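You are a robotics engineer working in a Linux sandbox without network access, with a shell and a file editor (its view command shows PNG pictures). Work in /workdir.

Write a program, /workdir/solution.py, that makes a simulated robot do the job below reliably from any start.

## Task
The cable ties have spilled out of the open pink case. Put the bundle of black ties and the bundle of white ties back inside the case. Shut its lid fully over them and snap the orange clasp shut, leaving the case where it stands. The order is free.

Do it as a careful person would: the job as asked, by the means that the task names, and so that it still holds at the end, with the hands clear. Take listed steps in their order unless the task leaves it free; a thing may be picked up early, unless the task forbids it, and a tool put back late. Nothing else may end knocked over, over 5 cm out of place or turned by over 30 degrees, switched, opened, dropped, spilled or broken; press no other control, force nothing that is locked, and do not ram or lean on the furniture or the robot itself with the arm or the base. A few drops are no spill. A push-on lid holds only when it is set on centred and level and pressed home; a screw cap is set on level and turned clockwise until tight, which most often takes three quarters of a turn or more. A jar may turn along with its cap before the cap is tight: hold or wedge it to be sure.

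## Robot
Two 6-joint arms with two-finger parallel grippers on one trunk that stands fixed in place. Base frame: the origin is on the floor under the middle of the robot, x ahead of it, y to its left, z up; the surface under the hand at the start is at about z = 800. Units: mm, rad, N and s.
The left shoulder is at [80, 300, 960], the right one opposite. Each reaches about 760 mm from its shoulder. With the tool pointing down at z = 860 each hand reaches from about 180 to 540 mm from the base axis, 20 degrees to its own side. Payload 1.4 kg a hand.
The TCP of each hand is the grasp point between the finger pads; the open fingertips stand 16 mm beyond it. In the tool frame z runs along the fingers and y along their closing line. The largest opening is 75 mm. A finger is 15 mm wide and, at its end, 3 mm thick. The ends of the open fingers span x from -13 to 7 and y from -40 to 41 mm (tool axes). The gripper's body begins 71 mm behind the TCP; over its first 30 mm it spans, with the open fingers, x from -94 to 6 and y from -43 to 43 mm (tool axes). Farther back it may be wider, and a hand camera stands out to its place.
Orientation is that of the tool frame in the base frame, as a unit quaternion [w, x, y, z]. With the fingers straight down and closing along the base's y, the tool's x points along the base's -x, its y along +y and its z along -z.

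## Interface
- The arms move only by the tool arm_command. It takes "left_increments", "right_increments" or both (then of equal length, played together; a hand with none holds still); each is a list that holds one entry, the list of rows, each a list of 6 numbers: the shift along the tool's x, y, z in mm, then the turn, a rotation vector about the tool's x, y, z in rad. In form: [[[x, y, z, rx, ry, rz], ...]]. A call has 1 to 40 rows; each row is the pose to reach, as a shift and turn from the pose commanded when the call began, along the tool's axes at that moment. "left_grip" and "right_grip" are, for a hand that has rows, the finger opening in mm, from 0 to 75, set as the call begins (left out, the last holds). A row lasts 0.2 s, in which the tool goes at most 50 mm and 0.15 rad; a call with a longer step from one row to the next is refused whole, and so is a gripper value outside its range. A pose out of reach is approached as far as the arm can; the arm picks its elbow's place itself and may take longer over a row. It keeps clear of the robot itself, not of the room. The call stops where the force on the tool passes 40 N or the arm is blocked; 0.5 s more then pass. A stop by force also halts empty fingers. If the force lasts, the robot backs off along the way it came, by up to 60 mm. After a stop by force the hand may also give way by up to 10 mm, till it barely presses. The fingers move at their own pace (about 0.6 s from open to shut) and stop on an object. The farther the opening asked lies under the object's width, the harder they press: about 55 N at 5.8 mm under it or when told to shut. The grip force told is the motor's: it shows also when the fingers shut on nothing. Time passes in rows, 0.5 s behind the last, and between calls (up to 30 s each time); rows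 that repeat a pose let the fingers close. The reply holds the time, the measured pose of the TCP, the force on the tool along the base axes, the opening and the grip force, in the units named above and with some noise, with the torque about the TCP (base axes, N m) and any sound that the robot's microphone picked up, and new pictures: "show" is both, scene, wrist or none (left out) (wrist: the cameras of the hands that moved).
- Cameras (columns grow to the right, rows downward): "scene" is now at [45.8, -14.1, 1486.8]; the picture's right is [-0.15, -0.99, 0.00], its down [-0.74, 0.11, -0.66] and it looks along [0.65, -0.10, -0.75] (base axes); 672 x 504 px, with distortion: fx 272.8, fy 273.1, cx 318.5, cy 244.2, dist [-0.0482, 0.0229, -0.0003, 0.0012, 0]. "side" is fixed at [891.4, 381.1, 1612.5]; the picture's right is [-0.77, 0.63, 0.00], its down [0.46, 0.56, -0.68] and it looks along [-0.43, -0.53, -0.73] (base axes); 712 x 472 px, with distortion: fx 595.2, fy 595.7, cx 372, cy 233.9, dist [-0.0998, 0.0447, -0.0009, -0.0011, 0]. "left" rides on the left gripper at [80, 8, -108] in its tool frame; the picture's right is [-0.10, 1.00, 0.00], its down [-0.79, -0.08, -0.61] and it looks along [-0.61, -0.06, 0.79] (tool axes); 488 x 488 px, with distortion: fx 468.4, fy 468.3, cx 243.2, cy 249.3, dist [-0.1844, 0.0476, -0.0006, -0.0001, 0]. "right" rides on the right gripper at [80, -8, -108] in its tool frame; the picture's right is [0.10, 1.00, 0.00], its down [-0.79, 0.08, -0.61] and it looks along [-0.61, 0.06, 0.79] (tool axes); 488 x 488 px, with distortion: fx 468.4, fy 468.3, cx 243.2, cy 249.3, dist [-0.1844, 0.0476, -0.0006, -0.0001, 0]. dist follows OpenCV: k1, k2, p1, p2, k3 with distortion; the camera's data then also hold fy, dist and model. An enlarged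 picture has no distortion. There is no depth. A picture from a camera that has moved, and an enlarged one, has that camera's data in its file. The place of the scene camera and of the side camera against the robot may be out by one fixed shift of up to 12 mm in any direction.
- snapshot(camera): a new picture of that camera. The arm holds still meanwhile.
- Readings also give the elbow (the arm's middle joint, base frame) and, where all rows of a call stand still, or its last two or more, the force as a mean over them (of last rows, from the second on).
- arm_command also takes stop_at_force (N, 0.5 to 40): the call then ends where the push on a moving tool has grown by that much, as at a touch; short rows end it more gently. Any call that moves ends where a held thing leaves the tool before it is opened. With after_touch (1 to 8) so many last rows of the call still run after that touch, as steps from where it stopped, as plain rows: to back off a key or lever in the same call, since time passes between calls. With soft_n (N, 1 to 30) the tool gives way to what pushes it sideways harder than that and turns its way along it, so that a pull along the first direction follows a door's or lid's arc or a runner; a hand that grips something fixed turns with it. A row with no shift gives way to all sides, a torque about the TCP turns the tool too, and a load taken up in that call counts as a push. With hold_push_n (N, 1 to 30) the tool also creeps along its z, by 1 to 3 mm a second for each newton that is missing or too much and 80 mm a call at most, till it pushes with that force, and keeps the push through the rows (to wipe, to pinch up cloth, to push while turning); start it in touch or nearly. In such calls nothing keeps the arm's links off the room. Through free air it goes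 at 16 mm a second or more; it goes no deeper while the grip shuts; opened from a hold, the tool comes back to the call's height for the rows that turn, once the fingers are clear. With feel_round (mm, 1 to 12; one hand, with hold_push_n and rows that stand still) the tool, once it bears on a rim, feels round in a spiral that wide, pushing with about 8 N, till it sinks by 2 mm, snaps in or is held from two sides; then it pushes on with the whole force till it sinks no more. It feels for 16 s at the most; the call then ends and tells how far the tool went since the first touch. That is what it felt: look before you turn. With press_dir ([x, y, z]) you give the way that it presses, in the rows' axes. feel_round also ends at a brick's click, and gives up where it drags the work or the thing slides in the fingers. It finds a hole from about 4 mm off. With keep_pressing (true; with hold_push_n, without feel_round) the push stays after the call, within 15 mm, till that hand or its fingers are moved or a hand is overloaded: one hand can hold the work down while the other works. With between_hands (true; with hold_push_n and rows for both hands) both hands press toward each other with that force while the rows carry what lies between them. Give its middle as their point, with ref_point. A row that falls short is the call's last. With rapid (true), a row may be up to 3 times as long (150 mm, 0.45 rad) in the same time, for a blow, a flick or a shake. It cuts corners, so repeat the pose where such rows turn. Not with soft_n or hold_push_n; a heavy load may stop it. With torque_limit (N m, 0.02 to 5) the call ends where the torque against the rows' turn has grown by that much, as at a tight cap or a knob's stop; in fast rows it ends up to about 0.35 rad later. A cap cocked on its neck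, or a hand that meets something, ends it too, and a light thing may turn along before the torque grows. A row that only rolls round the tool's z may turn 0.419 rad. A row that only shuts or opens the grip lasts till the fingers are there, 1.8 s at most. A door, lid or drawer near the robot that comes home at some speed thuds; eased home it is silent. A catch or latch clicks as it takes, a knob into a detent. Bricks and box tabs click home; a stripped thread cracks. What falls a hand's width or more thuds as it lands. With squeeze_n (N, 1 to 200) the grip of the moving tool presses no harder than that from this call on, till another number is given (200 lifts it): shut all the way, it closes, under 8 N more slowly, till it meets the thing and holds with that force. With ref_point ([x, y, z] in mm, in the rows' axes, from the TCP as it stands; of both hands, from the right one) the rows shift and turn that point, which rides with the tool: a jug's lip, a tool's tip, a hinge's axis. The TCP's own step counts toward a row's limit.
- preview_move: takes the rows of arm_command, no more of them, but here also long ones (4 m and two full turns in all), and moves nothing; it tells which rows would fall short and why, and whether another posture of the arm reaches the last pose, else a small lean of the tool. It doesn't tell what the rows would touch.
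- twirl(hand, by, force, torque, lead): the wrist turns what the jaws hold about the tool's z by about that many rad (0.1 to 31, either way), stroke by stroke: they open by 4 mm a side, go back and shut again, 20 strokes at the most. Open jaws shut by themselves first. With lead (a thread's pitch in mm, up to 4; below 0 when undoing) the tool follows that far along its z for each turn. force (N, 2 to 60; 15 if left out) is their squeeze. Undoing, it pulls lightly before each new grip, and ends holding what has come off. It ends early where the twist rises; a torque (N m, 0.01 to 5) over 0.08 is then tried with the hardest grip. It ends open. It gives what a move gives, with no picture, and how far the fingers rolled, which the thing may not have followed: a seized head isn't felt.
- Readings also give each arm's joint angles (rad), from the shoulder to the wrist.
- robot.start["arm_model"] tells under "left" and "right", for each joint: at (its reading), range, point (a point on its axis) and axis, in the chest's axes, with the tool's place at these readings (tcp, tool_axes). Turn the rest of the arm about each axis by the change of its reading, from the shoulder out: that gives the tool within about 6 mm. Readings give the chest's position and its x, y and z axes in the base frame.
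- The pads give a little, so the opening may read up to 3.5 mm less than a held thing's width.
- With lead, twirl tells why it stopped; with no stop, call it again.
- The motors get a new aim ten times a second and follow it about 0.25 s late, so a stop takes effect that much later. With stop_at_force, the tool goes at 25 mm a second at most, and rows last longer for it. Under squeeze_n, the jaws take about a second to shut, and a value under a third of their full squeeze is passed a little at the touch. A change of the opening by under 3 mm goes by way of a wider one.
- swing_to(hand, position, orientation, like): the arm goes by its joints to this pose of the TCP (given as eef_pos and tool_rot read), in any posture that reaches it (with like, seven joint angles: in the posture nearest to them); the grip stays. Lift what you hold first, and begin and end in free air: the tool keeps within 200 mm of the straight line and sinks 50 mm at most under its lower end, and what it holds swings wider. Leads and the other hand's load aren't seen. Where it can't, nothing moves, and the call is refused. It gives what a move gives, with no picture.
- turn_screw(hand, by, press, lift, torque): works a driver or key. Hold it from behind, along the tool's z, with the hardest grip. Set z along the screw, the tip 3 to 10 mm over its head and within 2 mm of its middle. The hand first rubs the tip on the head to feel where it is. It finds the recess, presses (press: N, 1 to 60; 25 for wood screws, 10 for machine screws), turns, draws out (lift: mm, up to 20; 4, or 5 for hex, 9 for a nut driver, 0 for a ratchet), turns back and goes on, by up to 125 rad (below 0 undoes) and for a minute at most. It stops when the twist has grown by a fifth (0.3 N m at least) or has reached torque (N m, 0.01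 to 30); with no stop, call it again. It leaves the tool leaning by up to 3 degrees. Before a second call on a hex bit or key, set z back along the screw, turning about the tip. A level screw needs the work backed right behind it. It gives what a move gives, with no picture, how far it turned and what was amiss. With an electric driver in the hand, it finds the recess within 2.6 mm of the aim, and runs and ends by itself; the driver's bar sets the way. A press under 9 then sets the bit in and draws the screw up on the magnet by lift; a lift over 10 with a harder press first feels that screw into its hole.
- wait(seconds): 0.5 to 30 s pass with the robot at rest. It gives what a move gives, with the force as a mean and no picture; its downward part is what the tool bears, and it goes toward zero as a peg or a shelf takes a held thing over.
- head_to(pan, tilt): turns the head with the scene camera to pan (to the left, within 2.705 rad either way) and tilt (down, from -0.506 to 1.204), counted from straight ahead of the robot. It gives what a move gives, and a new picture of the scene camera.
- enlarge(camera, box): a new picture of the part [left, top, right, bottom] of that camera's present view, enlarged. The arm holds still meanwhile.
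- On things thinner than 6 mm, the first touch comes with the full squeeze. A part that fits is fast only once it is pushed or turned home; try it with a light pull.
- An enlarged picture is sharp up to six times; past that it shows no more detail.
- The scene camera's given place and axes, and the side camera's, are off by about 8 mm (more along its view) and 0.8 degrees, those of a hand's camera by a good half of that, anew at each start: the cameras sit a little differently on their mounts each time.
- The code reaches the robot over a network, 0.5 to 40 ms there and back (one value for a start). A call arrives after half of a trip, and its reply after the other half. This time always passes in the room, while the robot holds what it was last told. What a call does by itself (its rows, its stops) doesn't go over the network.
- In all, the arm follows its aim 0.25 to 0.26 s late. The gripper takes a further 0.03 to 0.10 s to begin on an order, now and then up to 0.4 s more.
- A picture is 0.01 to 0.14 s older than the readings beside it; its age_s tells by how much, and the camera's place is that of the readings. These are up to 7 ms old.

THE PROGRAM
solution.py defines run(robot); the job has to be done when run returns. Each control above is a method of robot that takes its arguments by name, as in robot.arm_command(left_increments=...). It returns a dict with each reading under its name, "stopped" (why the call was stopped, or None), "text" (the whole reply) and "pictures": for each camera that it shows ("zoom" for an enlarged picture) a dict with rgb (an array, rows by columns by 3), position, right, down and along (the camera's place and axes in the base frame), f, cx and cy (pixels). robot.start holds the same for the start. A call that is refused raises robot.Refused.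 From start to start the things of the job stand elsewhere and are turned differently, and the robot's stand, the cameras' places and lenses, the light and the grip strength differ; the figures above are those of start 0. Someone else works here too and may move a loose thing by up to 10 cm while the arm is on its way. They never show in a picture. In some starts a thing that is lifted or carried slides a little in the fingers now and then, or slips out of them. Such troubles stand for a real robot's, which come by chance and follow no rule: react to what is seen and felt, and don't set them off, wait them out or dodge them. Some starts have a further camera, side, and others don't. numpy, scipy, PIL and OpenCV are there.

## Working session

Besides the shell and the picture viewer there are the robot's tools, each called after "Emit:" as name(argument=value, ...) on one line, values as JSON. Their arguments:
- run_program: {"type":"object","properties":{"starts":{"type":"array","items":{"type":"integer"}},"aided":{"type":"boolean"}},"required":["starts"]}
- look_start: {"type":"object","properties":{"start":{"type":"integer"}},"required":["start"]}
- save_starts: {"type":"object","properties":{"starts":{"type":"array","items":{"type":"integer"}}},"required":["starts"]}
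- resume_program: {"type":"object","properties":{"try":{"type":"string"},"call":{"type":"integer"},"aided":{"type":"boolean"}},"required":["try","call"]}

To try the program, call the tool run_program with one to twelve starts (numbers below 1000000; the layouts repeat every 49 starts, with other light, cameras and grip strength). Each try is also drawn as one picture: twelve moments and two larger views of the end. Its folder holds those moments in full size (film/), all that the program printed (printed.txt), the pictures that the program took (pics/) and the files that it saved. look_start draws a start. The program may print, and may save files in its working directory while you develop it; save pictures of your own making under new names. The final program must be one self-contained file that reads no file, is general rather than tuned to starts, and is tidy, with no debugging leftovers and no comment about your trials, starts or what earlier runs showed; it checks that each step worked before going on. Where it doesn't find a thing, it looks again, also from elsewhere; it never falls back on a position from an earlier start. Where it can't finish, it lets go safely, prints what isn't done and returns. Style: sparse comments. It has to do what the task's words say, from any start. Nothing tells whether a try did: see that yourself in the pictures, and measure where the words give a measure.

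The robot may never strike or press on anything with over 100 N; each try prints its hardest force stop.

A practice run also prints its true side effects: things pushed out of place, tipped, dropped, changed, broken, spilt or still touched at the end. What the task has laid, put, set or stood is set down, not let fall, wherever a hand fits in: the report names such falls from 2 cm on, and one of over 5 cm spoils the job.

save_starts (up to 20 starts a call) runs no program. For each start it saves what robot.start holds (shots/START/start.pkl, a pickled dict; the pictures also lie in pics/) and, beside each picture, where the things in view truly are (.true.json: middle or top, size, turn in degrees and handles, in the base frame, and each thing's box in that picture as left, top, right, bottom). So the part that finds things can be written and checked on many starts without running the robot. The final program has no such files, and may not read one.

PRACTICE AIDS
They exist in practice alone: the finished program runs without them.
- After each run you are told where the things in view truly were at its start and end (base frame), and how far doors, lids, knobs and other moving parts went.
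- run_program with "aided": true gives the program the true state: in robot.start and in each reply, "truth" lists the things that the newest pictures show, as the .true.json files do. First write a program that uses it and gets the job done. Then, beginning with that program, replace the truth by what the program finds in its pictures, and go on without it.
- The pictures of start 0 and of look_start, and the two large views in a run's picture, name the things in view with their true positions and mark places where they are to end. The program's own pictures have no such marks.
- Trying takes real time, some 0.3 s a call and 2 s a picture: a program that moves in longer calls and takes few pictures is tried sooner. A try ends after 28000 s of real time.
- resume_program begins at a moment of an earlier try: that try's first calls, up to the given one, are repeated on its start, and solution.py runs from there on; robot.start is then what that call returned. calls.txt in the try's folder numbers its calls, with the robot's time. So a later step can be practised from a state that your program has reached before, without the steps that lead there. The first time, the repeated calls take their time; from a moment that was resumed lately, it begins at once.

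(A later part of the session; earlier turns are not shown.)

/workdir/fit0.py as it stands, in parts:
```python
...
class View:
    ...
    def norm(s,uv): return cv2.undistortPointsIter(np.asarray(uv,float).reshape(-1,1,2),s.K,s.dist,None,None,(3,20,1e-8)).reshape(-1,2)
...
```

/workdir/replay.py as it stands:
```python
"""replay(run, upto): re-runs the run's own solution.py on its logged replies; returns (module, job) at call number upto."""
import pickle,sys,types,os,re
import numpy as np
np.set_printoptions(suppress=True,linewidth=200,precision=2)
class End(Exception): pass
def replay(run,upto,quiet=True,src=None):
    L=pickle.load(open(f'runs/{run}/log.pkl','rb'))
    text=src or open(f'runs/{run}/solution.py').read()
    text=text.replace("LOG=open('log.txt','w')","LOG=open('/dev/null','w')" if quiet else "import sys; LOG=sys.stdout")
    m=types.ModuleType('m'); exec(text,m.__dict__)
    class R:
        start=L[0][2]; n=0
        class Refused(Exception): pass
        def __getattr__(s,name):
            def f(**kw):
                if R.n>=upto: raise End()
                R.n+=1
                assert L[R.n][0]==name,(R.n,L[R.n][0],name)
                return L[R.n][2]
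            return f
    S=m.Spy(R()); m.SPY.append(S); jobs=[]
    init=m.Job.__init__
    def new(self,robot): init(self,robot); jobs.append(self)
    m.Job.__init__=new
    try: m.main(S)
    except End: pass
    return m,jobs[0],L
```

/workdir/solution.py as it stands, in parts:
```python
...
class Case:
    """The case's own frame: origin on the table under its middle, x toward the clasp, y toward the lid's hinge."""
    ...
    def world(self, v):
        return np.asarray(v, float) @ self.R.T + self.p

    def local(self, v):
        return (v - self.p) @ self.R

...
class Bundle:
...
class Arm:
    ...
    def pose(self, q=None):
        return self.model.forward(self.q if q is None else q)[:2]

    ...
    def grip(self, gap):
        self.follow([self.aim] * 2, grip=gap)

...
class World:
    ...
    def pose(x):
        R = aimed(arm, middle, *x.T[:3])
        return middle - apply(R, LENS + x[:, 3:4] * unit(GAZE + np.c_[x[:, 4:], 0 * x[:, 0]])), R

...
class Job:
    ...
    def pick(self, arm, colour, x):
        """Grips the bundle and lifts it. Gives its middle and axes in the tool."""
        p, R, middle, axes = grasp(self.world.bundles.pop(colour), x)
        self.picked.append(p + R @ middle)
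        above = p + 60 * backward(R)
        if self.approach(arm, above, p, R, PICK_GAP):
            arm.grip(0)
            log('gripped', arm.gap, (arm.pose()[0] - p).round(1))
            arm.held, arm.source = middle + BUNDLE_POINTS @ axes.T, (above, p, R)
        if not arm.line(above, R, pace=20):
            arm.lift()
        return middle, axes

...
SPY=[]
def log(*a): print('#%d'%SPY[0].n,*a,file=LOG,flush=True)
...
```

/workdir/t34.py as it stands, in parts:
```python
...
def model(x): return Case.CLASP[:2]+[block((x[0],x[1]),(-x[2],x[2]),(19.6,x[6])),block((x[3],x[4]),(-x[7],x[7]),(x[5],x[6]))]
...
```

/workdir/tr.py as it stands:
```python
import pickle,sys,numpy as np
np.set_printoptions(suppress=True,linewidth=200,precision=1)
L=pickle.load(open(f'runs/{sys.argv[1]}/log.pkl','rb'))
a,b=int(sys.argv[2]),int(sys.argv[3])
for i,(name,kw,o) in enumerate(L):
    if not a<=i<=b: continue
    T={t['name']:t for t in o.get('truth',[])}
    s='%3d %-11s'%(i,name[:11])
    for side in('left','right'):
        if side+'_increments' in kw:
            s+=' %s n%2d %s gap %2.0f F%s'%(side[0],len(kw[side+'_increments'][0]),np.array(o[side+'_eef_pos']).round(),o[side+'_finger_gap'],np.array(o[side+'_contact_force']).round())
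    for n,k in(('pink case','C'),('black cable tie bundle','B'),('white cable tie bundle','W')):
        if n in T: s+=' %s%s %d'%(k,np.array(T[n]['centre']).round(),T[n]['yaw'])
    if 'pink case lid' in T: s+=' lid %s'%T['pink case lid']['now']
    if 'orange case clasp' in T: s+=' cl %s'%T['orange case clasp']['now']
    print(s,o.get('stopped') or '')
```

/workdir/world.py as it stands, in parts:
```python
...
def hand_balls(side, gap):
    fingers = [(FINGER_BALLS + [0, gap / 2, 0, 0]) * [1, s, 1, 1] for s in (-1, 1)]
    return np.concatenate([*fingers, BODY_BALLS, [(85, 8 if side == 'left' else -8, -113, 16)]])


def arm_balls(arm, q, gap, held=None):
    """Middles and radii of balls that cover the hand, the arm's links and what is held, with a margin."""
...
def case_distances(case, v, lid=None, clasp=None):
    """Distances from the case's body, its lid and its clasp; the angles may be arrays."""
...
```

Emit:
run_program(starts=[1,38,40,5,15,35,46,48,22,31], aided=true)

```text
start 1: the program ran to its end; ended at 246 s after 97 calls; force stops 0; side effects: tie case tipped; tie case was pushed out of place; picture: runs/033_start1/film.png
truly, at the start (base frame, mm): black cable tie bundle middle [377.0, 193.0, 806.0], turned -59.0 degrees; pink case middle [583.0, 24.0, 818.0], turned -28.0 degrees; white cable tie bundle middle [591.0, 147.0, 806.0], turned 3.0 degrees; pink case lid middle [622.0, 97.0, 889.0], turned to 110.0 degrees (shut 0.0, open 110.0); orange case clasp middle [682.0, -29.0, 815.0], turned to 70.0 degrees (shut 0.0, open 70.0); wound stator middle [420.0, -329.0, 824.0], turned 178.0 degrees; wound stator middle [464.0, -330.0, 861.0], turned -92.0 degrees; green pen middle [342.0, 343.0, 804.0], turned -110.0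 degrees; wound stator middle [508.0, -329.0, 898.0], turned 179.0 degrees; wound stator middle [419.0, -421.0, 861.0], turned -88.0 degrees; wound stator middle [508.0, -330.0, 824.0], turned -89.0 degrees; wound stator middle [375.0, -422.0, 824.0], turned 179.0 degrees; wound stator middle [463.0, -422.0, 898.0], turned -180.0 degrees; wound stator middle [463.0, -422.0, 824.0], turned 179.0 degrees; wound stator middle [552.0, -329.0, 861.0], turned 179.0 degrees; wound stator middle [507.0, -423.0, 861.0], turned 178.0 degrees
truly, at the end (base frame, mm): black cable tie bundle middle [496.0, 4.0, 818.0], turned -141.0 degrees; pink case middle [491.0, -1.0, 858.0], turned 39.0 degrees; white cable tie bundle middle [601.0, 184.0, 806.0], turned -26.0 degrees; pink case lid middle [449.0, 52.0, 850.0], turned to 47.4 degrees (shut 0.0, open 110.0); orange case clasp middle [578.0, 70.0, 857.0], turned to 61.3 degrees (shut 0.0, open 70.0); wound stator middle [422.0, -513.0, 898.0], turned 179.0 degrees; wound stator middle [379.0, -514.0, 861.0], turned 179.0 degrees; wound stator middle [466.0, -515.0, 935.0], turned 178.0 degrees; wound stator middle [419.0, -421.0, 861.0], turned -88.0 degrees; wound stator middle [463.0, -422.0, 898.0], turned -180.0 degrees; wound stator middle [335.0, -514.0, 824.0], turned -88.0 degrees; wound stator middle [375.0, -422.0, 824.0], turned 179.0 degrees; wound stator middle [509.0, -514.0, 972.0], turned 180.0 degrees; wound stator middle [507.0, -421.0, 935.0], turned 179.0 degrees; green pen middle [342.0, 343.0, 804.0], turned -110.0 degrees; wound stator middle [408.0, -606.0, 898.0], turned 180.0 degrees
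truly, parts that move: pink case lid turns from 0 (shut) to 110 (open) degrees: 110 at the start, 26.7 to 110 on the way, 47.4 at the end; orange case clasp turns from 0 (shut) to 70 (open) degrees: 70 at the start, 61.2 to 70 on the way, 61.3 at the end; black-grip vice lever turns from 0 (shut) to 100 (open) degrees: 0 at the start, 0 to 0 on the way, 0 at the end
Stopped: the case was not found. Not done: putting the bundles in, shutting the lid, shutting the clasp.

start 38: the program ran to its end; ended at 456 s after 172 calls; force stops 0; side effects: none; picture: runs/033_start38/film.png
truly, at the start (base frame, mm): black cable tie bundle middle [374.0, 176.0, 806.0], turned 36.0 degrees; pink case middle [524.0, 2.0, 818.0], turned 109.0 degrees; white cable tie bundle middle [727.0, 148.0, 806.0], turned 69.0 degrees; pink case lid middle [445.0, -23.0, 889.0], turned to 110.0 degrees (shut 0.0, open 110.0); orange case clasp middle [488.0, 109.0, 815.0], turned to 70.0 degrees (shut 0.0, open 70.0); wound stator middle [420.0, -329.0, 824.0], turned 178.0 degrees; wound stator middle [464.0, -330.0, 861.0], turned -92.0 degrees; wound stator middle [508.0, -329.0, 898.0], turned 179.0 degrees; wound stator middle [419.0, -421.0, 861.0], turned -88.0 degrees; wound stator middle [508.0, -330.0, 824.0], turned -89.0 degrees; green pen middle [342.0, 379.0, 804.0], turned -110.0 degrees; wound stator middle [375.0, -422.0, 824.0], turned 179.0 degrees; wound stator middle [463.0, -422.0, 898.0], turned -180.0 degrees; wound stator middle [463.0, -422.0, 824.0], turned 179.0 degrees; wound stator middle [552.0, -329.0, 861.0], turned 179.0 degrees; wound stator middle [552.0, -331.0, 935.0], turned 180.0 degrees
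truly, at the end (base frame, mm): black cable tie bundle middle [544.0, 0.0, 810.0], turned -70.0 degrees; pink case middle [526.0, 1.0, 818.0], turned 107.0 degrees; white cable tie bundle middle [508.0, -8.0, 810.0], turned -70.0 degrees; pink case lid middle [526.0, 2.0, 841.0], turned to -0.0 degrees (shut 0.0, open 110.0); orange case clasp middle [495.0, 100.0, 829.0], turned to 0.0 degrees (shut 0.0, open 70.0); wound stator middle [422.0, -513.0, 898.0], turned 179.0 degrees; wound stator middle [379.0, -514.0, 861.0], turned 179.0 degrees; wound stator middle [466.0, -515.0, 935.0], turned 178.0 degrees; wound stator middle [419.0, -421.0, 861.0], turned -88.0 degrees; wound stator middle [463.0, -422.0, 898.0], turned -180.0 degrees; wound stator middle [335.0, -514.0, 824.0], turned -88.0 degrees; wound stator middle [375.0, -422.0, 824.0], turned 179.0 degrees; wound stator middle [507.0, -421.0, 935.0], turned 179.0 degrees; wound stator middle [509.0, -514.0, 972.0], turned 180.0 degrees; green pen middle [342.0, 379.0, 804.0], turned -110.0 degrees; wound stator middle [408.0, -606.0, 898.0], turned 180.0 degrees
truly, parts that move: pink case lid turns from 0 (shut) to 110 (open) degrees: 110 at the start, -0 to 110 on the way, -0 at the end; orange case clasp turns from 0 (shut) to 70 (open) degrees: 70 at the start, 0 to 70 on the way, 0 at the end; black-grip vice lever turns from 0 (shut) to 100 (open) degrees: 0 at the start, 0 to 0 on the way, 0 at the end; black-grip vice jaw slides from -14 (shut) to 2 (open) mm: -0 at the start, -0 to -0 on the way, -0 at the end

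start 40: the program ran to its end; ended at 485 s after 170 calls; force stops 0; side effects: none; picture: runs/033_start40/film.png
truly, at the start (base frame, mm): black cable tie bundle middle [328.0, -88.0, 806.0], turned 125.0 degrees; pink case middle [625.0, -212.0, 818.0], turned 29.0 degrees; white cable tie bundle middle [647.0, -34.0, 806.0], turned -93.0 degrees; pink case lid middle [585.0, -140.0, 889.0], turned to 110.0 degrees (shut 0.0, open 110.0); orange case clasp middle [723.0, -157.0, 815.0], turned to 70.0 degrees (shut 0.0, open 70.0); wound stator middle [370.0, -379.0, 824.0], turned 178.0 degrees; wound stator middle [414.0, -380.0, 861.0], turned -92.0 degrees; wound stator middle [458.0, -379.0, 898.0], turned 179.0 degrees; green pen middle [292.0, 185.0, 804.0], turned -110.0 degrees; wound stator middle [458.0, -380.0, 824.0], turned -89.0 degrees; wound stator middle [325.0, -472.0, 824.0], turned 179.0 degrees; wound stator middle [369.0, -471.0, 861.0], turned -88.0 degrees; wound stator middle [413.0, -472.0, 898.0], turned -180.0 degrees; wound stator middle [413.0, -472.0, 824.0], turned 179.0 degrees; wound stator middle [502.0, -379.0, 861.0], turned 179.0 degrees; wound stator middle [502.0, -381.0, 935.0], turned 180.0 degrees
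truly, at the end (base frame, mm): black cable tie bundle middle [646.0, -227.0, 810.0], turned -151.0 degrees; pink case middle [627.0, -211.0, 818.0], turned 30.0 degrees; white cable tie bundle middle [621.0, -194.0, 810.0], turned -152.0 degrees; pink case lid middle [628.0, -211.0, 841.0], turned to -0.0 degrees (shut 0.0, open 110.0); orange case clasp middle [718.0, -159.0, 828.0], turned to 2.9 degrees (shut 0.0, open 70.0); wound stator middle [413.0, -472.0, 898.0], turned -180.0 degrees; wound stator middle [369.0, -471.0, 861.0], turned -88.0 degrees; wound stator middle [457.0, -471.0, 935.0], turned 179.0 degrees; wound stator middle [372.0, -563.0, 898.0], turned 179.0 degrees; wound stator middle [416.0, -565.0, 935.0], turned 178.0 degrees; wound stator middle [325.0, -472.0, 824.0], turned 179.0 degrees; wound stator middle [329.0, -564.0, 861.0], turned 179.0 degrees; wound stator middle [459.0, -564.0, 972.0], turned 180.0 degrees; wound stator middle [414.0, -380.0, 861.0], turned -92.0 degrees; wound stator middle [501.0, -471.0, 972.0], turned 179.0 degrees; wound stator middle [458.0, -379.0, 898.0], turned 179.0 degrees
truly, parts that move: pink case lid turns from 0 (shut) to 110 (open) degrees: 110 at the start, -0 to 110 on the way, -0 at the end; orange case clasp turns from 0 (shut) to 70 (open) degrees: 70 at the start, 2.9 to 70 on the way, 2.9 at the end; black-grip vice lever turns from 0 (shut) to 100 (open) degrees: 0 at the start, 0 to 0 on the way, 0 at the end; black-grip vice jaw slides from -14 (shut) to 2 (open) mm: -0 at the start, -0 to -0 on the way, -0 at the end

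start 5: the program ran to its end; ended at 300 s after 120 calls; force stops 0; side effects: none; picture: runs/033_start5/film.png
truly, at the start (base frame, mm): black cable tie bundle middle [423.0, 109.0, 806.0], turned 158.0 degrees; pink case middle [590.0, -187.0, 818.0], turned -114.0 degrees; white cable tie bundle middle [687.0, 56.0, 806.0], turned 178.0 degrees; pink case lid middle [665.0, -221.0, 889.0], turned to 110.0 degrees (shut 0.0, open 110.0); orange case clasp middle [544.0, -290.0, 815.0], turned to 70.0 degrees (shut 0.0, open 70.0); green pen middle [380.0, 242.0, 804.0], turned -110.0 degrees; wound stator middle [420.0, -379.0, 824.0], turned 178.0 degrees; wound stator middle [464.0, -380.0, 861.0], turned -92.0 degrees; wound stator middle [508.0, -379.0, 898.0], turned 179.0 degrees; wound stator middle [508.0, -380.0, 824.0], turned -89.0 degrees; wound stator middle [552.0, -379.0, 861.0], turned 179.0 degrees; wound stator middle [419.0, -471.0, 861.0], turned -88.0 degrees; wound stator middle [552.0, -381.0, 935.0], turned 180.0 degrees; wound stator middle [375.0, -472.0, 824.0], turned 179.0 degrees; wound stator middle [463.0, -472.0, 898.0], turned -180.0 degrees; wound stator middle [463.0, -472.0, 824.0], turned 179.0 degrees
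truly, at the end (base frame, mm): black cable tie bundle middle [574.0, -167.0, 810.0], turned -115.0 degrees; pink case middle [587.0, -176.0, 818.0], turned -113.0 degrees; white cable tie bundle middle [624.0, -182.0, 810.0], turned 70.0 degrees; pink case lid middle [586.0, -176.0, 841.0], turned to -0.0 degrees (shut 0.0, open 110.0); orange case clasp middle [547.0, -272.0, 829.0], turned to 0.0 degrees (shut 0.0, open 70.0); wound stator middle [419.0, -471.0, 861.0], turned -88.0 degrees; wound stator middle [463.0, -472.0, 898.0], turned -180.0 degrees; wound stator middle [422.0, -563.0, 898.0], turned 179.0 degrees; wound stator middle [379.0, -564.0, 861.0], turned 179.0 degrees; wound stator middle [375.0, -472.0, 824.0], turned 179.0 degrees; wound stator middle [466.0, -565.0, 935.0], turned 178.0 degrees; wound stator middle [507.0, -471.0, 935.0], turned 179.0 degrees; slotted stator middle [372.0, 550.0, 836.0], turned -149.0 degrees; wound stator middle [335.0, -564.0, 824.0], turned -88.0 degrees; wound stator middle [509.0, -564.0, 972.0], turned 180.0 degrees; wound stator middle [464.0, -380.0, 861.0], turned -92.0 degrees
truly, parts that move: pink case lid turns from 0 (shut) to 110 (open) degrees: 110 at the start, -0 to 110 on the way, -0 at the end; orange case clasp turns from 0 (shut) to 70 (open) degrees: 70 at the start, 0 to 70 on the way, 0 at the end; black-grip vice lever turns from 0 (shut) to 100 (open) degrees: 0 at the start, 0 to 0 on the way, 0 at the end

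start 15: the program ran to its end; ended at 708 s after 270 calls; force stops 0; side effects: none; picture: runs/033_start15/film.png
truly, at the start (base frame, mm): black cable tie bundle middle [318.0, 52.0, 806.0], turned -71.0 degrees; pink case middle [589.0, -83.0, 818.0], turned -98.0 degrees; white cable tie bundle middle [555.0, 155.0, 806.0], turned -158.0 degrees; pink case lid middle [671.0, -95.0, 889.0], turned to 110.0 degrees (shut 0.0, open 110.0); orange case clasp middle [573.0, -194.0, 815.0], turned to 70.0 degrees (shut 0.0, open 70.0); wound stator middle [375.0, -372.0, 824.0], turned 179.0 degrees; wound stator middle [420.0, -279.0, 824.0], turned 178.0 degrees; green pen middle [307.0, 342.0, 804.0], turned -110.0 degrees; wound stator middle [419.0, -371.0, 861.0], turned -88.0 degrees; wound stator middle [464.0, -280.0, 861.0], turned -92.0 degrees; wound stator middle [463.0, -372.0, 898.0], turned -180.0 degrees; wound stator middle [335.0, -464.0, 824.0], turned -88.0 degrees; wound stator middle [379.0, -464.0, 861.0], turned 179.0 degrees; tally book middle [559.0, 308.0, 804.0], turned -172.0 degrees; wound stator middle [463.0, -372.0, 824.0], turned 179.0 degrees; wound stator middle [422.0, -463.0, 898.0], turned 179.0 degrees
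truly, at the end (base frame, mm): black cable tie bundle middle [611.0, -84.0, 810.0], turned -105.0 degrees; pink case middle [588.0, -83.0, 818.0], turned -99.0 degrees; white cable tie bundle middle [571.0, -74.0, 810.0], turned -112.0 degrees; pink case lid middle [588.0, -83.0, 841.0], turned to -0.0 degrees (shut 0.0, open 110.0); orange case clasp middle [571.0, -194.0, 817.0], turned to 61.1 degrees (shut 0.0, open 70.0); wound stator middle [422.0, -463.0, 898.0], turned 179.0 degrees; wound stator middle [379.0, -464.0, 861.0], turned 179.0 degrees; wound stator middle [466.0, -465.0, 935.0], turned 178.0 degrees; wound stator middle [335.0, -464.0, 824.0], turned -88.0 degrees; wound stator middle [408.0, -556.0, 898.0], turned 180.0 degrees; wound stator middle [364.0, -555.0, 861.0], turned -179.0 degrees; wound stator middle [452.0, -556.0, 935.0], turned -90.0 degrees; wound stator middle [419.0, -371.0, 861.0], turned -88.0 degrees; wound stator middle [509.0, -464.0, 972.0], turned 180.0 degrees; wound stator middle [463.0, -372.0, 898.0], turned -180.0 degrees; wound stator middle [375.0, -372.0, 824.0], turned 179.0 degrees
truly, parts that move: pink case lid turns from 0 (shut) to 110 (open) degrees: 110 at the start, -0 to 110 on the way, -0 at the end; orange case clasp turns from 0 (shut) to 70 (open) degrees: 70 at the start, 51.1 to 70 on the way, 61.1 at the end; black-grip vice lever turns from 0 (shut) to 100 (open) degrees: 0 at the start, 0 to 0 on the way, 0 at the end; black-grip vice jaw slides from -14 (shut) to 2 (open) mm: -0 at the start, -0 to -0 on the way, -0 at the end
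Stopped: the clasp is not shut over the lid. Not done: shutting the clasp.

start 35: the program ran to its end; ended at 308 s after 125 calls; force stops 0; side effects: none; picture: runs/033_start35/film.png
truly, at the start (base frame, mm): black cable tie bundle middle [375.0, 19.0, 806.0], turned -179.0 degrees; pink case middle [523.0, -136.0, 818.0], turned -88.0 degrees; white cable tie bundle middle [610.0, 66.0, 806.0], turned -180.0 degrees; pink case lid middle [606.0, -134.0, 889.0], turned to 110.0 degrees (shut 0.0, open 110.0); orange case clasp middle [527.0, -248.0, 815.0], turned to 70.0 degrees (shut 0.0, open 70.0); green pen middle [359.0, 292.0, 804.0], turned -110.0 degrees; wound stator middle [470.0, -329.0, 824.0], turned 178.0 degrees; wound stator middle [514.0, -330.0, 861.0], turned -92.0 degrees; wound stator middle [425.0, -422.0, 824.0], turned 179.0 degrees; wound stator middle [469.0, -421.0, 861.0], turned -88.0 degrees; wound stator middle [558.0, -329.0, 898.0], turned 179.0 degrees; wound stator middle [513.0, -422.0, 898.0], turned -180.0 degrees; wound stator middle [558.0, -330.0, 824.0], turned -89.0 degrees; wound stator middle [513.0, -422.0, 824.0], turned 179.0 degrees; wound stator middle [557.0, -423.0, 861.0], turned 178.0 degrees; wound stator middle [557.0, -421.0, 935.0], turned 179.0 degrees
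truly, at the end (base frame, mm): black cable tie bundle middle [505.0, -131.0, 810.0], turned -88.0 degrees; pink case middle [521.0, -133.0, 818.0], turned -88.0 degrees; white cable tie bundle middle [548.0, -135.0, 810.0], turned 101.0 degrees; pink case lid middle [520.0, -134.0, 841.0], turned to 0.1 degrees (shut 0.0, open 110.0); orange case clasp middle [524.0, -237.0, 829.0], turned to 0.0 degrees (shut 0.0, open 70.0); wound stator middle [429.0, -514.0, 861.0], turned 179.0 degrees; wound stator middle [472.0, -513.0, 898.0], turned 179.0 degrees; wound stator middle [385.0, -514.0, 824.0], turned -88.0 degrees; wound stator middle [469.0, -421.0, 861.0], turned -88.0 degrees; wound stator middle [425.0, -422.0, 824.0], turned 179.0 degrees; wound stator middle [516.0, -515.0, 935.0], turned 178.0 degrees; wound stator middle [513.0, -422.0, 898.0], turned -180.0 degrees; wound stator middle [414.0, -605.0, 861.0], turned -179.0 degrees; wound stator middle [458.0, -606.0, 898.0], turned 180.0 degrees; wound stator middle [370.0, -607.0, 824.0], turned 179.0 degrees; green pen middle [359.0, 292.0, 804.0], turned -110.0 degrees
truly, parts that move: pink case lid turns from 0 (shut) to 110 (open) degrees: 110 at the start, -0 to 110 on the way, 0.1 at the end; orange case clasp turns from 0 (shut) to 70 (open) degrees: 70 at the start, 0 to 70 on the way, 0 at the end; black-grip vice lever turns from 0 (shut) to 100 (open) degrees: 0 at the start, 0 to 0 on the way, 0 at the end

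start 46: the program ran to its end; ended at 344 s after 148 calls; force stops 0; side effects: none; picture: runs/033_start46/film.png
truly, at the start (base frame, mm): black cable tie bundle middle [372.0, 24.0, 806.0], turned 43.0 degrees; pink case middle [547.0, -126.0, 818.0], turned -89.0 degrees; white cable tie bundle middle [530.0, 24.0, 806.0], turned 22.0 degrees; pink case lid middle [630.0, -126.0, 889.0], turned to 110.0 degrees (shut 0.0, open 110.0); orange case clasp middle [548.0, -238.0, 815.0], turned to 70.0 degrees (shut 0.0, open 70.0); wound stator middle [420.0, -329.0, 824.0], turned 178.0 degrees; wound stator middle [464.0, -330.0, 861.0], turned -92.0 degrees; green pen middle [342.0, 258.0, 804.0], turned -110.0 degrees; wound stator middle [508.0, -329.0, 898.0], turned 179.0 degrees; wound stator middle [419.0, -421.0, 861.0], turned -88.0 degrees; wound stator middle [508.0, -330.0, 824.0], turned -89.0 degrees; wound stator middle [375.0, -422.0, 824.0], turned 179.0 degrees; wound stator middle [463.0, -422.0, 898.0], turned -180.0 degrees; wound stator middle [463.0, -422.0, 824.0], turned 179.0 degrees; wound stator middle [552.0, -329.0, 861.0], turned 179.0 degrees; wound stator middle [507.0, -423.0, 861.0], turned 178.0 degrees
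truly, at the end (base frame, mm): black cable tie bundle middle [559.0, -129.0, 810.0], turned 89.0 degrees; pink case middle [539.0, -127.0, 818.0], turned -91.0 degrees; white cable tie bundle middle [518.0, -127.0, 810.0], turned 90.0 degrees; pink case lid middle [539.0, -128.0, 841.0], turned to -0.0 degrees (shut 0.0, open 110.0); orange case clasp middle [538.0, -231.0, 829.0], turned to 0.2 degrees (shut 0.0, open 70.0); wound stator middle [422.0, -513.0, 898.0], turned 179.0 degrees; wound stator middle [379.0, -514.0, 861.0], turned 179.0 degrees; wound stator middle [466.0, -515.0, 935.0], turned 178.0 degrees; wound stator middle [419.0, -421.0, 861.0], turned -88.0 degrees; wound stator middle [335.0, -514.0, 824.0], turned -88.0 degrees; wound stator middle [463.0, -422.0, 898.0], turned -180.0 degrees; wound stator middle [375.0, -422.0, 824.0], turned 179.0 degrees; wound stator middle [509.0, -514.0, 972.0], turned 180.0 degrees; wound stator middle [408.0, -606.0, 898.0], turned 180.0 degrees; wound stator middle [507.0, -421.0, 935.0], turned 179.0 degrees; wound stator middle [364.0, -605.0, 861.0], turned -179.0 degrees
truly, parts that move: pink case lid turns from 0 (shut) to 110 (open) degrees: 110 at the start, -0 to 110 on the way, -0 at the end; orange case clasp turns from 0 (shut) to 70 (open) degrees: 70 at the start, 0.1 to 70 on the way, 0.2 at the end; black-grip vice lever turns from 0 (shut) to 100 (open) degrees: 0 at the start, 0 to 0 on the way, 0 at the end

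start 48: the program ran to its end; ended at 474 s after 164 calls; force stops 0; side effects: none; picture: runs/033_start48/film.png
truly, at the start (base frame, mm): black cable tie bundle middle [361.0, 199.0, 806.0], turned -130.0 degrees; pink case middle [504.0, -1.0, 818.0], turned 178.0 degrees; white cable tie bundle middle [695.0, 114.0, 806.0], turned 66.0 degrees; pink case lid middle [500.0, -83.0, 889.0], turned to 110.0 degrees (shut 0.0, open 110.0); orange case clasp middle [392.0, 3.0, 815.0], turned to 70.0 degrees (shut 0.0, open 70.0); green pen middle [392.0, 348.0, 804.0], turned -110.0 degrees; wound stator middle [470.0, -329.0, 824.0], turned 178.0 degrees; wound stator middle [514.0, -330.0, 861.0], turned -92.0 degrees; wound stator middle [425.0, -422.0, 824.0], turned 179.0 degrees; wound stator middle [469.0, -421.0, 861.0], turned -88.0 degrees; wound stator middle [558.0, -329.0, 898.0], turned 179.0 degrees; wound stator middle [513.0, -422.0, 898.0], turned -180.0 degrees; wound stator middle [558.0, -330.0, 824.0], turned -89.0 degrees; wound stator middle [513.0, -422.0, 824.0], turned 179.0 degrees; wound stator middle [557.0, -423.0, 861.0], turned 178.0 degrees; wound stator middle [557.0, -421.0, 935.0], turned 179.0 degrees
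truly, at the end (base frame, mm): black cable tie bundle middle [497.0, -23.0, 810.0], turned 176.0 degrees; pink case middle [504.0, -2.0, 818.0], turned 178.0 degrees; white cable tie bundle middle [514.0, 15.0, 810.0], turned -3.0 degrees; pink case lid middle [503.0, -1.0, 841.0], turned to -0.0 degrees (shut 0.0, open 110.0); orange case clasp middle [400.0, 2.0, 829.0], turned to 0.0 degrees (shut 0.0, open 70.0); wound stator middle [429.0, -514.0, 861.0], turned 179.0 degrees; wound stator middle [472.0, -513.0, 898.0], turned 179.0 degrees; wound stator middle [385.0, -514.0, 824.0], turned -88.0 degrees; wound stator middle [469.0, -421.0, 861.0], turned -88.0 degrees; wound stator middle [516.0, -515.0, 935.0], turned 178.0 degrees; wound stator middle [425.0, -422.0, 824.0], turned 179.0 degrees; green pen middle [392.0, 348.0, 804.0], turned -110.0 degrees; wound stator middle [513.0, -422.0, 898.0], turned -180.0 degrees; wound stator middle [414.0, -605.0, 861.0], turned -179.0 degrees; wound stator middle [458.0, -606.0, 898.0], turned 180.0 degrees; wound stator middle [370.0, -607.0, 824.0], turned 179.0 degrees
truly, parts that move: pink case lid turns from 0 (shut) to 110 (open) degrees: 110 at the start, -0 to 110 on the way, -0 at the end; orange case clasp turns from 0 (shut) to 70 (open) degrees: 70 at the start, 0 to 70 on the way, 0 at the end; black-grip vice lever turns from 0 (shut) to 100 (open) degrees: 0 at the start, 0 to 0 on the way, 0 at the end; black-grip vice jaw slides from -14 (shut) to 2 (open) mm: -0 at the start, -0 to -0 on the way, -0 at the end

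start 22: the program ran to its end; ended at 271 s after 103 calls; force stops 0; side effects: none; picture: runs/033_start22/film.png
truly, at the start (base frame, mm): black cable tie bundle middle [453.0, 84.0, 806.0], turned -69.0 degrees; pink case middle [514.0, -115.0, 818.0], turned -159.0 degrees; white cable tie bundle middle [727.0, 21.0, 806.0], turned -136.0 degrees; pink case lid middle [543.0, -192.0, 889.0], turned to 110.0 degrees (shut 0.0, open 110.0); orange case clasp middle [409.0, -155.0, 815.0], turned to 70.0 degrees (shut 0.0, open 70.0); green pen middle [392.0, 235.0, 804.0], turned -110.0 degrees; wound stator middle [425.0, -372.0, 824.0], turned 179.0 degrees; wound stator middle [470.0, -279.0, 824.0], turned 178.0 degrees; wound stator middle [469.0, -371.0, 861.0], turned -88.0 degrees; wound stator middle [385.0, -464.0, 824.0], turned -88.0 degrees; wound stator middle [429.0, -464.0, 861.0], turned 179.0 degrees; wound stator middle [514.0, -280.0, 861.0], turned -92.0 degrees; wound stator middle [513.0, -372.0, 898.0], turned -180.0 degrees; wound stator middle [513.0, -372.0, 824.0], turned 179.0 degrees; wound stator middle [472.0, -463.0, 898.0], turned 179.0 degrees; wound stator middle [472.0, -463.0, 824.0], turned -89.0 degrees
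truly, at the end (base frame, mm): black cable tie bundle middle [507.0, -99.0, 810.0], turned -157.0 degrees; pink case middle [514.0, -114.0, 818.0], turned -159.0 degrees; white cable tie bundle middle [524.0, -133.0, 810.0], turned -157.0 degrees; pink case lid middle [513.0, -114.0, 841.0], turned to -0.0 degrees (shut 0.0, open 110.0); orange case clasp middle [417.0, -152.0, 829.0], turned to 0.0 degrees (shut 0.0, open 70.0); wound stator middle [429.0, -464.0, 861.0], turned 179.0 degrees; wound stator middle [472.0, -463.0, 898.0], turned 179.0 degrees; wound stator middle [385.0, -464.0, 824.0], turned -88.0 degrees; wound stator middle [414.0, -555.0, 861.0], turned -179.0 degrees; wound stator middle [458.0, -556.0, 898.0], turned 180.0 degrees; wound stator middle [516.0, -465.0, 935.0], turned 178.0 degrees; wound stator middle [370.0, -557.0, 824.0], turned 179.0 degrees; wound stator middle [469.0, -371.0, 861.0], turned -88.0 degrees; wound stator middle [425.0, -372.0, 824.0], turned 179.0 degrees; wound stator middle [502.0, -556.0, 935.0], turned -90.0 degrees; wound stator middle [513.0, -372.0, 898.0], turned -180.0 degrees
truly, parts that move: pink case lid turns from 0 (shut) to 110 (open) degrees: 110 at the start, -0 to 110 on the way, -0 at the end; orange case clasp turns from 0 (shut) to 70 (open) degrees: 70 at the start, 0 to 70 on the way, 0 at the end; black-grip vice lever turns from 0 (shut) to 100 (open) degrees: 0 at the start, 0 to 0 on the way, 0 at the end

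start 31: the program ran to its end; ended at 297 s after 111 calls; force stops 0; side effects: none; picture: runs/033_start31/film.png
truly, at the start (base frame, mm): black cable tie bundle middle [445.0, 206.0, 806.0], turned -97.0 degrees; pink case middle [572.0, -74.0, 818.0], turned 17.0 degrees; white cable tie bundle middle [588.0, 199.0, 806.0], turned 25.0 degrees; pink case lid middle [549.0, 5.0, 889.0], turned to 110.0 degrees (shut 0.0, open 110.0); orange case clasp middle [680.0, -41.0, 815.0], turned to 70.0 degrees (shut 0.0, open 70.0); wound stator middle [375.0, -372.0, 824.0], turned 179.0 degrees; wound stator middle [420.0, -279.0, 824.0], turned 178.0 degrees; wound stator middle [419.0, -371.0, 861.0], turned -88.0 degrees; green pen middle [342.0, 420.0, 804.0], turned -110.0 degrees; wound stator middle [464.0, -280.0, 861.0], turned -92.0 degrees; wound stator middle [463.0, -372.0, 898.0], turned -180.0 degrees; wound stator middle [335.0, -464.0, 824.0], turned -88.0 degrees; wound stator middle [379.0, -464.0, 861.0], turned 179.0 degrees; wound stator middle [463.0, -372.0, 824.0], turned 179.0 degrees; wound stator middle [508.0, -279.0, 898.0], turned 179.0 degrees; wound stator middle [422.0, -463.0, 898.0], turned 179.0 degrees
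truly, at the end (base frame, mm): black cable tie bundle middle [561.0, -54.0, 810.0], turned -157.0 degrees; pink case middle [572.0, -75.0, 818.0], turned 17.0 degrees; white cable tie bundle middle [572.0, -98.0, 810.0], turned 17.0 degrees; pink case lid middle [573.0, -75.0, 841.0], turned to -0.0 degrees (shut 0.0, open 110.0); orange case clasp middle [671.0, -44.0, 829.0], turned to 0.0 degrees (shut 0.0, open 70.0); wound stator middle [422.0, -463.0, 898.0], turned 179.0 degrees; wound stator middle [379.0, -464.0, 861.0], turned 179.0 degrees; wound stator middle [466.0, -465.0, 935.0], turned 178.0 degrees; wound stator middle [335.0, -464.0, 824.0], turned -88.0 degrees; wound stator middle [408.0, -556.0, 898.0], turned 180.0 degrees; wound stator middle [364.0, -555.0, 861.0], turned -179.0 degrees; wound stator middle [452.0, -556.0, 935.0], turned -90.0 degrees; wound stator middle [419.0, -371.0, 861.0], turned -88.0 degrees; wound stator middle [509.0, -464.0, 972.0], turned 180.0 degrees; wound stator middle [463.0, -372.0, 898.0], turned -180.0 degrees; wound stator middle [375.0, -372.0, 824.0], turned 179.0 degrees
truly, parts that move: pink case lid turns from 0 (shut) to 110 (open) degrees: 110 at the start, -0 to 110 on the way, -0 at the end; orange case clasp turns from 0 (shut) to 70 (open) degrees: 70 at the start, 0 to 70 on the way, 0 at the end; black-grip vice lever turns from 0 (shut) to 100 (open) degrees: 0 at the start, 0 to 0 on the way, 0 at the end; black-grip vice jaw slides from -14 (shut) to 2 (open) mm: -0 at the start, -0 to -0 on the way, -0 at the end
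```

```bash
cd /workdir; python3 sm.py 033; grep -v "survey.* 0\.[0-4][0-9]*$" runs/033_start1/log.txt | sed -n '22,60p' | cut -c1-150
```

```text
033_start22 c4 G25 R c12 G26 R [#67thud] lid-0 share5l share5l cl72 h(4,0.6) [#94{'left hand out of reach, approached as far as the arm can':] cl0 [#95{'left hand out of reach, approached as far as the arm can':] cl0 cl1 S1 
033_start1 c5 G0 c6 G26 R ? move G8 Stopped: the case was not found. Not done: putting the bundl
033_start31 c6 G25 R c12 G25 R [#63thud] lid-0 share16l share34l cl73 h(35,2.0) cl5 h(5,0.7) cl2 S-2 
033_start35 c3 G25 R c10 G25 R [#64thud] lid0 sl sl share13r share13r cl71 h(12,1.7) cl40 h(7,1.1) cl1 S2 sl sl 
033_start5 c5 G26 R c14 G25 R [#80thud] lid1 share15r cl71 h(11,1.8) cl43 h(7,0.9) cl2 S1 
033_start46 c2 G25 R c8 G25 R c18 G25 R [#92thud] lid1 share14r share14r cl70 h(12,1.7) cl44 h(8,1.3) cl7 h(2,0.6) cl1 S1 
033_start38 c3 G0 c4 G25 R draw c10 G0 c8 G0 c10 G0 c11 G25 R [#143thud] lid-0 share4l cl72 h(3,0.6) cl2 S1 
033_start48 c4 G25 R c13 G0 c19 G0 c20 G0 draw c7 G25 R [#131thud] lid-0 share4r [#145{'right hand out of reach, approached as far as the arm can] cl73 cl72 h(3,0.6) [#156{'right hand out of reach, approached as far as the arm can] cl0 cl1 S1 
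033_start40 c3 G25 R draw c5 G25 R [#90thud] lid-0 sl sl sl share75r cl73 h(41,2.1) cl47 h(10,1.7) cl25 h(7,1.2) cl2 S2 sl sl 
033_start15 c3 G25 R c8 G25 R lid1 share15r share15r cl71 h(17,1.9) cl71 h(13,1.8) cl65 h(12,1.7) cl62 h(14,1.6) cl62 S61 share15r cl61 h(11,1.6) cl51 h(15,1.4) cl54 h(11,1.5) cl57 S58 sl sl sl share12r cl59 h(10,1.5) cl60 h(10,1.5) cl59 S59 share12r cl60 h(10,1.5) cl59 h(10,1.4) cl61 S62 sl sl Stopped: the clasp is not shut over the lid. Not done: shutt
#53 plan_look right  5.2
#56 look case 740 1.0 [-1.  -1.9  0. ] [108.7  71.1] gaze -0.83
#56 inside black [-2.4 23.   9. ] 1 0.8 TRUE [ 0. 23. 10.] yaw 1 tilt 0
#56 inside white [-96.7 -40.1  37.1] -63 0.12 TRUE [-51. 112.   6.] yaw 31 tilt 0
#56 plan_look right  2.9
#59 look for white [-83.4  60.    0. ] 0.17
#59 plan_look left  4.7
#63 look case 868 0.99 [-0. -0.  0.] [109.5  71.1] gaze -0.83
#66 look case 868 1.0 [0.7 1.  0. ] [109.6  71. ] gaze -0.83
#69 look for white [-62.5  -9.8   0. ] 0.87
#69 plan_carry left [-55.53  -0.82  -0.05  -0.23   0.18  -0.07 -18.77   0.    -0.03   0.1   -0.     0.28] 33.8
#69 plan_move left [ 42.21  -0.49  -0.25  -0.45   0.46 -31.82  -2.83   1.18] 20.6
#69 plan_drag left [ 5.69 -2.3  50.2   0.36 -0.42 -0.73] 37.3
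#69 after move [398.18  -2.83 806.  ] 7.962629966817802
#72 look for white [-0.8 -3.1  0. ] 0.85
#80 gripped 8.2 [ -0.8 -26.7  43.1]
```

```bash
cd /workdir && grep -E "exact|gripped|look for" runs/033_start48/log.txt | cut -c1-120;  grep -E "exact|gripped|look for" runs/033_start38/log.txt | cut -c1-120; cat > t54.py <<'E'
# at each grip: where the hand's model thinks it is against the true bundle, in the case's frame (frame offset removed)
from replay import *
for run in sys.argv[1:]:
    src=open(f'runs/{run}/solution.py').read()
    src=src.replace("            arm.grip(0)\n            log('gripped'","            before=SPY[0].T[colour+' cable tie bundle']; arm.grip(0); __import__('builtins').CB(self,arm,colour,x,p,R,before,SPY[0])\n            log('gripped'")
    def CB(job,arm,colour,x,p,R,t,S):
        import vision as V
        c=S.T['pink case']; case=V.Case(c['centre'],np.radians(c['yaw'])); b=V.Bundle(t['centre'],np.radians(t['yaw']))
        pp,RR=arm.pose(); tip=case.world(job.world.case.local(pp+RR@[2.3,0,16])); plan=case.world(job.world.case.local(p+R@[2.3,0,16]))
        t2=S.T[colour+' cable tie bundle']
        print(run,'#%d'%S.n,colour[0],arm.side[0],'gap %.0f'%arm.gap,'x',x.round(2),'tip in bundle',((tip-b.p)@b.R).round(),'planned',((plan-b.p)@b.R).round(),'moved by',(np.array(t2['centre'])-t['centre']).round(),t2['yaw']-t['yaw'],'reach %.0f'%np.linalg.norm((p-arm.model.base)[:2]))
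    import builtins; builtins.CB=CB
    replay(run,999,src=src)
E
OMP_NUM_THREADS=1 python3 t54.py 033_start48 033_start1 > /tmp/a.txt & OMP_NUM_THREADS=1 python3 t54.py 033_start38 033_start46; wait; cat /tmp/a.txt
```

```text
#13 look for black [-0.5  4.1  0. ] 0.7
#13 exact [  2.62  -0.49  -0.01   0.02   0.14  -6.9  -17.69   0.     0.03   0.01   0.08   0.53] 4.0
#19 gripped 24.9 [1.  2.  3.4]
#43 look for white [1.9 4.7 0. ] 0.79
#43 exact [-20.75  -0.81  -0.25  -0.45   0.45  -0.13 -21.07   0.    -0.01   0.     0.39   0.81] 13.3
#51 gripped 0.0 [-2.3  2.2 -2.4]
#58 look for white [1.6 1.8 0. ] 0.79
#58 exact [-36.77  -0.82  -0.25  -0.43   0.15   0.06  21.45  13.78   0.01   0.    -0.     0.67] 18.8
#66 gripped 0.2 [ 1.   1.4 -0.6]
#73 look for white [1.  2.7 0. ] 0.83
#73 exact [-42.86  -0.86  -0.25  -0.3    0.4    0.01  20.88  16.29  -0.     0.    -0.     0.62] 19.9
#81 gripped 0.0 [ 1.8 -0.1  2.9]
#88 look for white [4.1 5.2 0. ] 0.74
#101 look for white [-0.4  0.7  0. ] 0.83
#101 exact [ -0.13  -0.58  -0.08  -0.3    0.21  -0.06 -20.54   0.     0.01  -0.     0.2    0.84] 7.0
#109 gripped 24.8 [-4.   2.6 -2.9]
#13 look for black [-0.2 -0.8  0. ] 0.88
#13 exact [  0.28  -0.48  -0.01   0.01   0.21  -1.89 -19.85   0.    -0.04   0.    -0.2    0.13] 3.0
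#18 gripped 0.0 [ 1.4  2.1 -0.2]
#31 look for black [-1.1 -3.   0. ] 0.8
#31 exact [  0.21  -0.45   0.02   0.01   0.24  -1.28 -16.67   0.74   0.12   0.01  -0.     0.67] 3.6
#35 gripped 25.1 [-0.6  0.  -0.8]
#56 look for white [ 4.7 -1.6  0. ] 0.75
#69 look for white [ 0.8 -6.5  0. ] 0.71
#69 exact [ 2.62 -0.65 -0.24 -0.38  0.18 -0.63 20.25  0.23  0.02 -0.    0.09  1.  ] 10.4
#75 gripped 0.0 [ 4.1 -0.8  2.9]
#82 look for white [ 1.6 -5.   0. ] 0.82
#82 exact [-1.19 -0.74 -0.21 -0.13  0.37 -0.11 22.89  0.    0.    0.    0.01  0.81] 8.0
#90 gripped 0.0 [ 4.9 -1.7  2.7]
#97 look for white [ 3.8 -4.1  0. ] 0.84
#97 exact [-6.46 -0.76 -0.25 -0.2   0.44  0.09 20.91  0.   -0.    0.01  0.05  0.78] 9.8
#105 gripped 0.1 [ 2.1 -0.8  2.8]
#112 look for white [ 3.1 -4.4  0. ] 0.81
#112 exact [-9.77 -0.76 -0.25 -0.32  0.49  0.12 21.65  0.   -0.    0.02  0.05  0.76] 10.8
#120 gripped 25.2 [ 2.3 -0.5 -1.1]
033_start38 #18 b r gap 0 x [ 0.28 -0.48 -0.01  0.01  0.21] tip in bundle [-83. -54.  -3.] planned [-85. -56.  -2.] moved by [0. 0. 0.] 0.0 reach 563
033_start38 #35 b l gap 25 x [ 0.21 -0.45  0.02  0.01  0.24] tip in bundle [-7. -3. -3.] planned [-6. -3. -2.] moved by [ 1. -1.  0.] 1.0 reach 349
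033_start38 #75 w l gap 0 x [ 2.62 -0.65 -0.24 -0.38  0.18] tip in bundle [-2. -7.  7.] planned [-2. -2.  4.] moved by [ 18. -11.   0.] -26.0 reach 604
033_start38 #90 w l gap 0 x [-1.19 -0.74 -0.21 -0.13  0.37] tip in bundle [ -0. -11.   6.] planned [-3. -6.  3.] moved by [ 16. -14.   0.] 0.0 reach 625
033_start38 #105 w l gap 0 x [-6.46 -0.76 -0.25 -0.2   0.44] tip in bundle [-6. -9.  7.] planned [-7. -6.  4.] moved by [ 13. -13.   0.] -3.0 reach 641
033_start38 #120 w l gap 25 x [-9.77 -0.76 -0.25 -0.32  0.49] tip in bundle [-9. -8.  3.] planned [-10.  -6.   4.] moved by [ 8. -3.  2.] -13.0 reach 654
033_start46 #18 b r gap 25 x [-0.82 -0.22  0.   -0.02  0.22] tip in bundle [-1. -0. -3.] planned [-1.  0. -4.] moved by [0. 1. 0.] 0.0 reach 461
033_start46 #42 w r gap 25 x [ 0.14 -0.52 -0.03 -0.01  0.23] tip in bundle [-52.  -1.   0.] planned [-54.  -2.  -2.] moved by [1. 0. 0.] 0.0 reach 589
033_start46 #68 w r gap 25 x [ 0.36 -0.25 -0.   -0.    0.2 ] tip in bundle [ 5. -2. -7.] planned [ 5. -2. -4.] moved by [-1.  0.  0.] 0.0 reach 529
033_start48 #19 b r gap 25 x [ 2.62 -0.49 -0.01  0.02  0.14] tip in bundle [-8. -6.  1.] planned [-5. -6. -2.] moved by [-4.  2.  0.] 2.0 reach 587
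033_start48 #51 w l gap 0 x [-20.75  -0.81  -0.25  -0.45   0.45] tip in bundle [-12.   4.   2.] planned [-13.   1.   4.] moved by [ 24. -15.   0.] -13.0 reach 645
033_start48 #66 w l gap 0 x [-36.77  -0.82  -0.25  -0.43   0.15] tip in bundle [-30.   0.   4.] planned [-32.   0.   4.] moved by [ 25. -22.   0.] -17.0 reach 663
033_start48 #81 w l gap 0 x [-42.86  -0.86  -0.25  -0.3    0.4 ] tip in bundle [-38.   1.   8.] planned [-39.   2.   5.] moved by [  7. -10.   0.] 2.0 reach 679
033_start48 #109 w l gap 25 x [-0.13 -0.58 -0.08 -0.3   0.21] tip in bundle [ 0.  5. -3.] planned [ 2. -0. -0.] moved by [2. 3. 1.] -18.0 reach 606
033_start1 #21 b r gap 0 x [ 2.24 -0.8   0.   -0.08  0.2 ] tip in bundle [-78. -19.   6.] planned [-75. -22.  -1.] moved by [-5. -8.  0.] 6.0 reach 582
033_start1 #35 b r gap 26 x [-0.02 -0.18 -0.14 -0.02  0.67] tip in bundle [ 1. -3.  0.] planned [ 1. -2. -1.] moved by [-1. -1.  0.] -1.0 reach 555
033_start1 #80 w l gap 8 x [49.14 -0.51 -0.25 -0.45  0.24] tip in bundle [87.  2. 48.] planned [83. 31.  3.] moved by [0. 0. 0.] 0.0 reach 585
Stopped: the case was not found. Not done: putting the bundles in, shutting the lid, shutting the clasp.
```

```bash
cd /workdir && python3 tr.py 033_start1 72 82 | cut -c1-170; cat > t50.py <<'E'
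from replay import *
for n in eval(sys.argv[2]):
    m,job,L=replay(sys.argv[1],n)
    arm=[a for a in job.arms if a.side[0]==sys.argv[3]][0]; w=job.world
    for name,q in(('is ',arm.q),('aim',arm.aim)):
        balls,r=m.arm_balls(arm,q,arm.gap)
        d=np.array(m.case_distances(w.case,balls))-r
        i=d.min(0).argmin()
        p,R=arm.pose(q)
        print(n,name,p.round(),'z',R[:,2],'x',R[:,0],d.min(1).round(),i,m.hand_balls(arm.side,arm.gap)[min(i,56)],'local',w.case.local(balls[i]).round())
E
OMP_NUM_THREADS=1 python3 t50.py 033_start1 "[74,75]" l
```

```text
 72 snapshot    C[583.  24. 818.] -28 B[594.  44. 810.] 153 W[591. 147. 806.] 3 lid 110.0 cl 70.0 
 73 arm_command l n10 [628. 161. 891.] gap 46 F[-12.   1.  -1.] C[589.  36. 840.] -28 B[604.  64. 816.] 152 W[591. 147. 806.] 3 lid 110.0 cl 70.0 
 74 arm_command l n 6 [640. 153. 866.] gap 47 F[-11.   3.   5.] C[603.  45. 857.] -29 B[609.  58. 820.] 151 W[592. 147. 806.] 3 lid 85.0 cl 70.0 
 75 arm_command l n 1 [640. 153. 862.] gap 47 F[-8.  2.  4.] C[612.  53. 863.] -28 B[612.  59. 823.] 152 W[592. 146. 807.] 3 lid 70.8 cl 70.0 
 76 arm_command l n 1 [641. 152. 861.] gap 47 F[-12.   4.   4.] C[614.  54. 864.] -27 B[613.  58. 824.] 153 W[592. 146. 807.] 3 lid 68.1 cl 70.0 
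 77 arm_command l n 1 [641. 152. 861.] gap 47 F[6. 0. 8.] C[614.  54. 864.] -27 B[613.  58. 824.] 153 W[591. 146. 807.] 3 lid 68.5 cl 70.0 
 78 arm_command l n 4 [641. 147. 852.] gap 47 F[ 4. -0.  6.] C[613.  46. 858.] -28 B[614.  49. 818.] 152 W[594. 163. 807.] -10 lid 71.0 cl 70.0 
 79 arm_command l n 1 [641. 148. 851.] gap 47 F[ 1. -1.  6.] C[613.  46. 858.] -28 B[614.  49. 818.] 152 W[594. 162. 806.] -10 lid 71.2 cl 70.0 
 80 arm_command l n 2 [636. 125. 874.] gap  8 F[ 3. -0. 12.] C[623.  59. 857.] -29 B[622.  58. 817.] 151 W[594. 162. 806.] -10 lid 34.1 cl 70.0 
 81 arm_command l n 4 [625. 157. 889.] gap  8 F[-6. -1. -1.] C[617.  99. 864.] -28 B[612.  99. 824.] 152 W[595. 173. 806.] -18 lid 26.7 cl 70.0 
 82 arm_command l n27 [438.   6. 920.] gap  8 F[ 4. -4.  5.] C[518. -39. 824.] 42 B[497.  -7. 814.] -138 W[601. 184. 806.] -26 lid 110.0 cl 61.2 
74 is  [629. 153. 857.] z [ 0.39 -0.42 -0.82] x [-0.83  0.22 -0.51] [ 55.   3. 149.] 48 [ -8. -28. -86.  17.] local [-50. 129. 139.]
74 aim [625. 153. 835.] z [ 0.36 -0.4  -0.84] x [-0.85  0.24 -0.48] [ 52.   7. 146.] 48 [ -8. -28. -86.  17.] local [-51. 127. 119.]
75 is  [631. 152. 855.] z [ 0.39 -0.42 -0.82] x [-0.83  0.22 -0.51] [ 55.   4. 147.] 48 [ -8. -28. -86.  17.] local [-49. 129. 137.]
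75 aim [625. 153. 835.] z [ 0.36 -0.4  -0.84] x [-0.85  0.24 -0.48] [ 52.   7. 146.] 48 [ -8. -28. -86.  17.] local [-51. 127. 119.]
```

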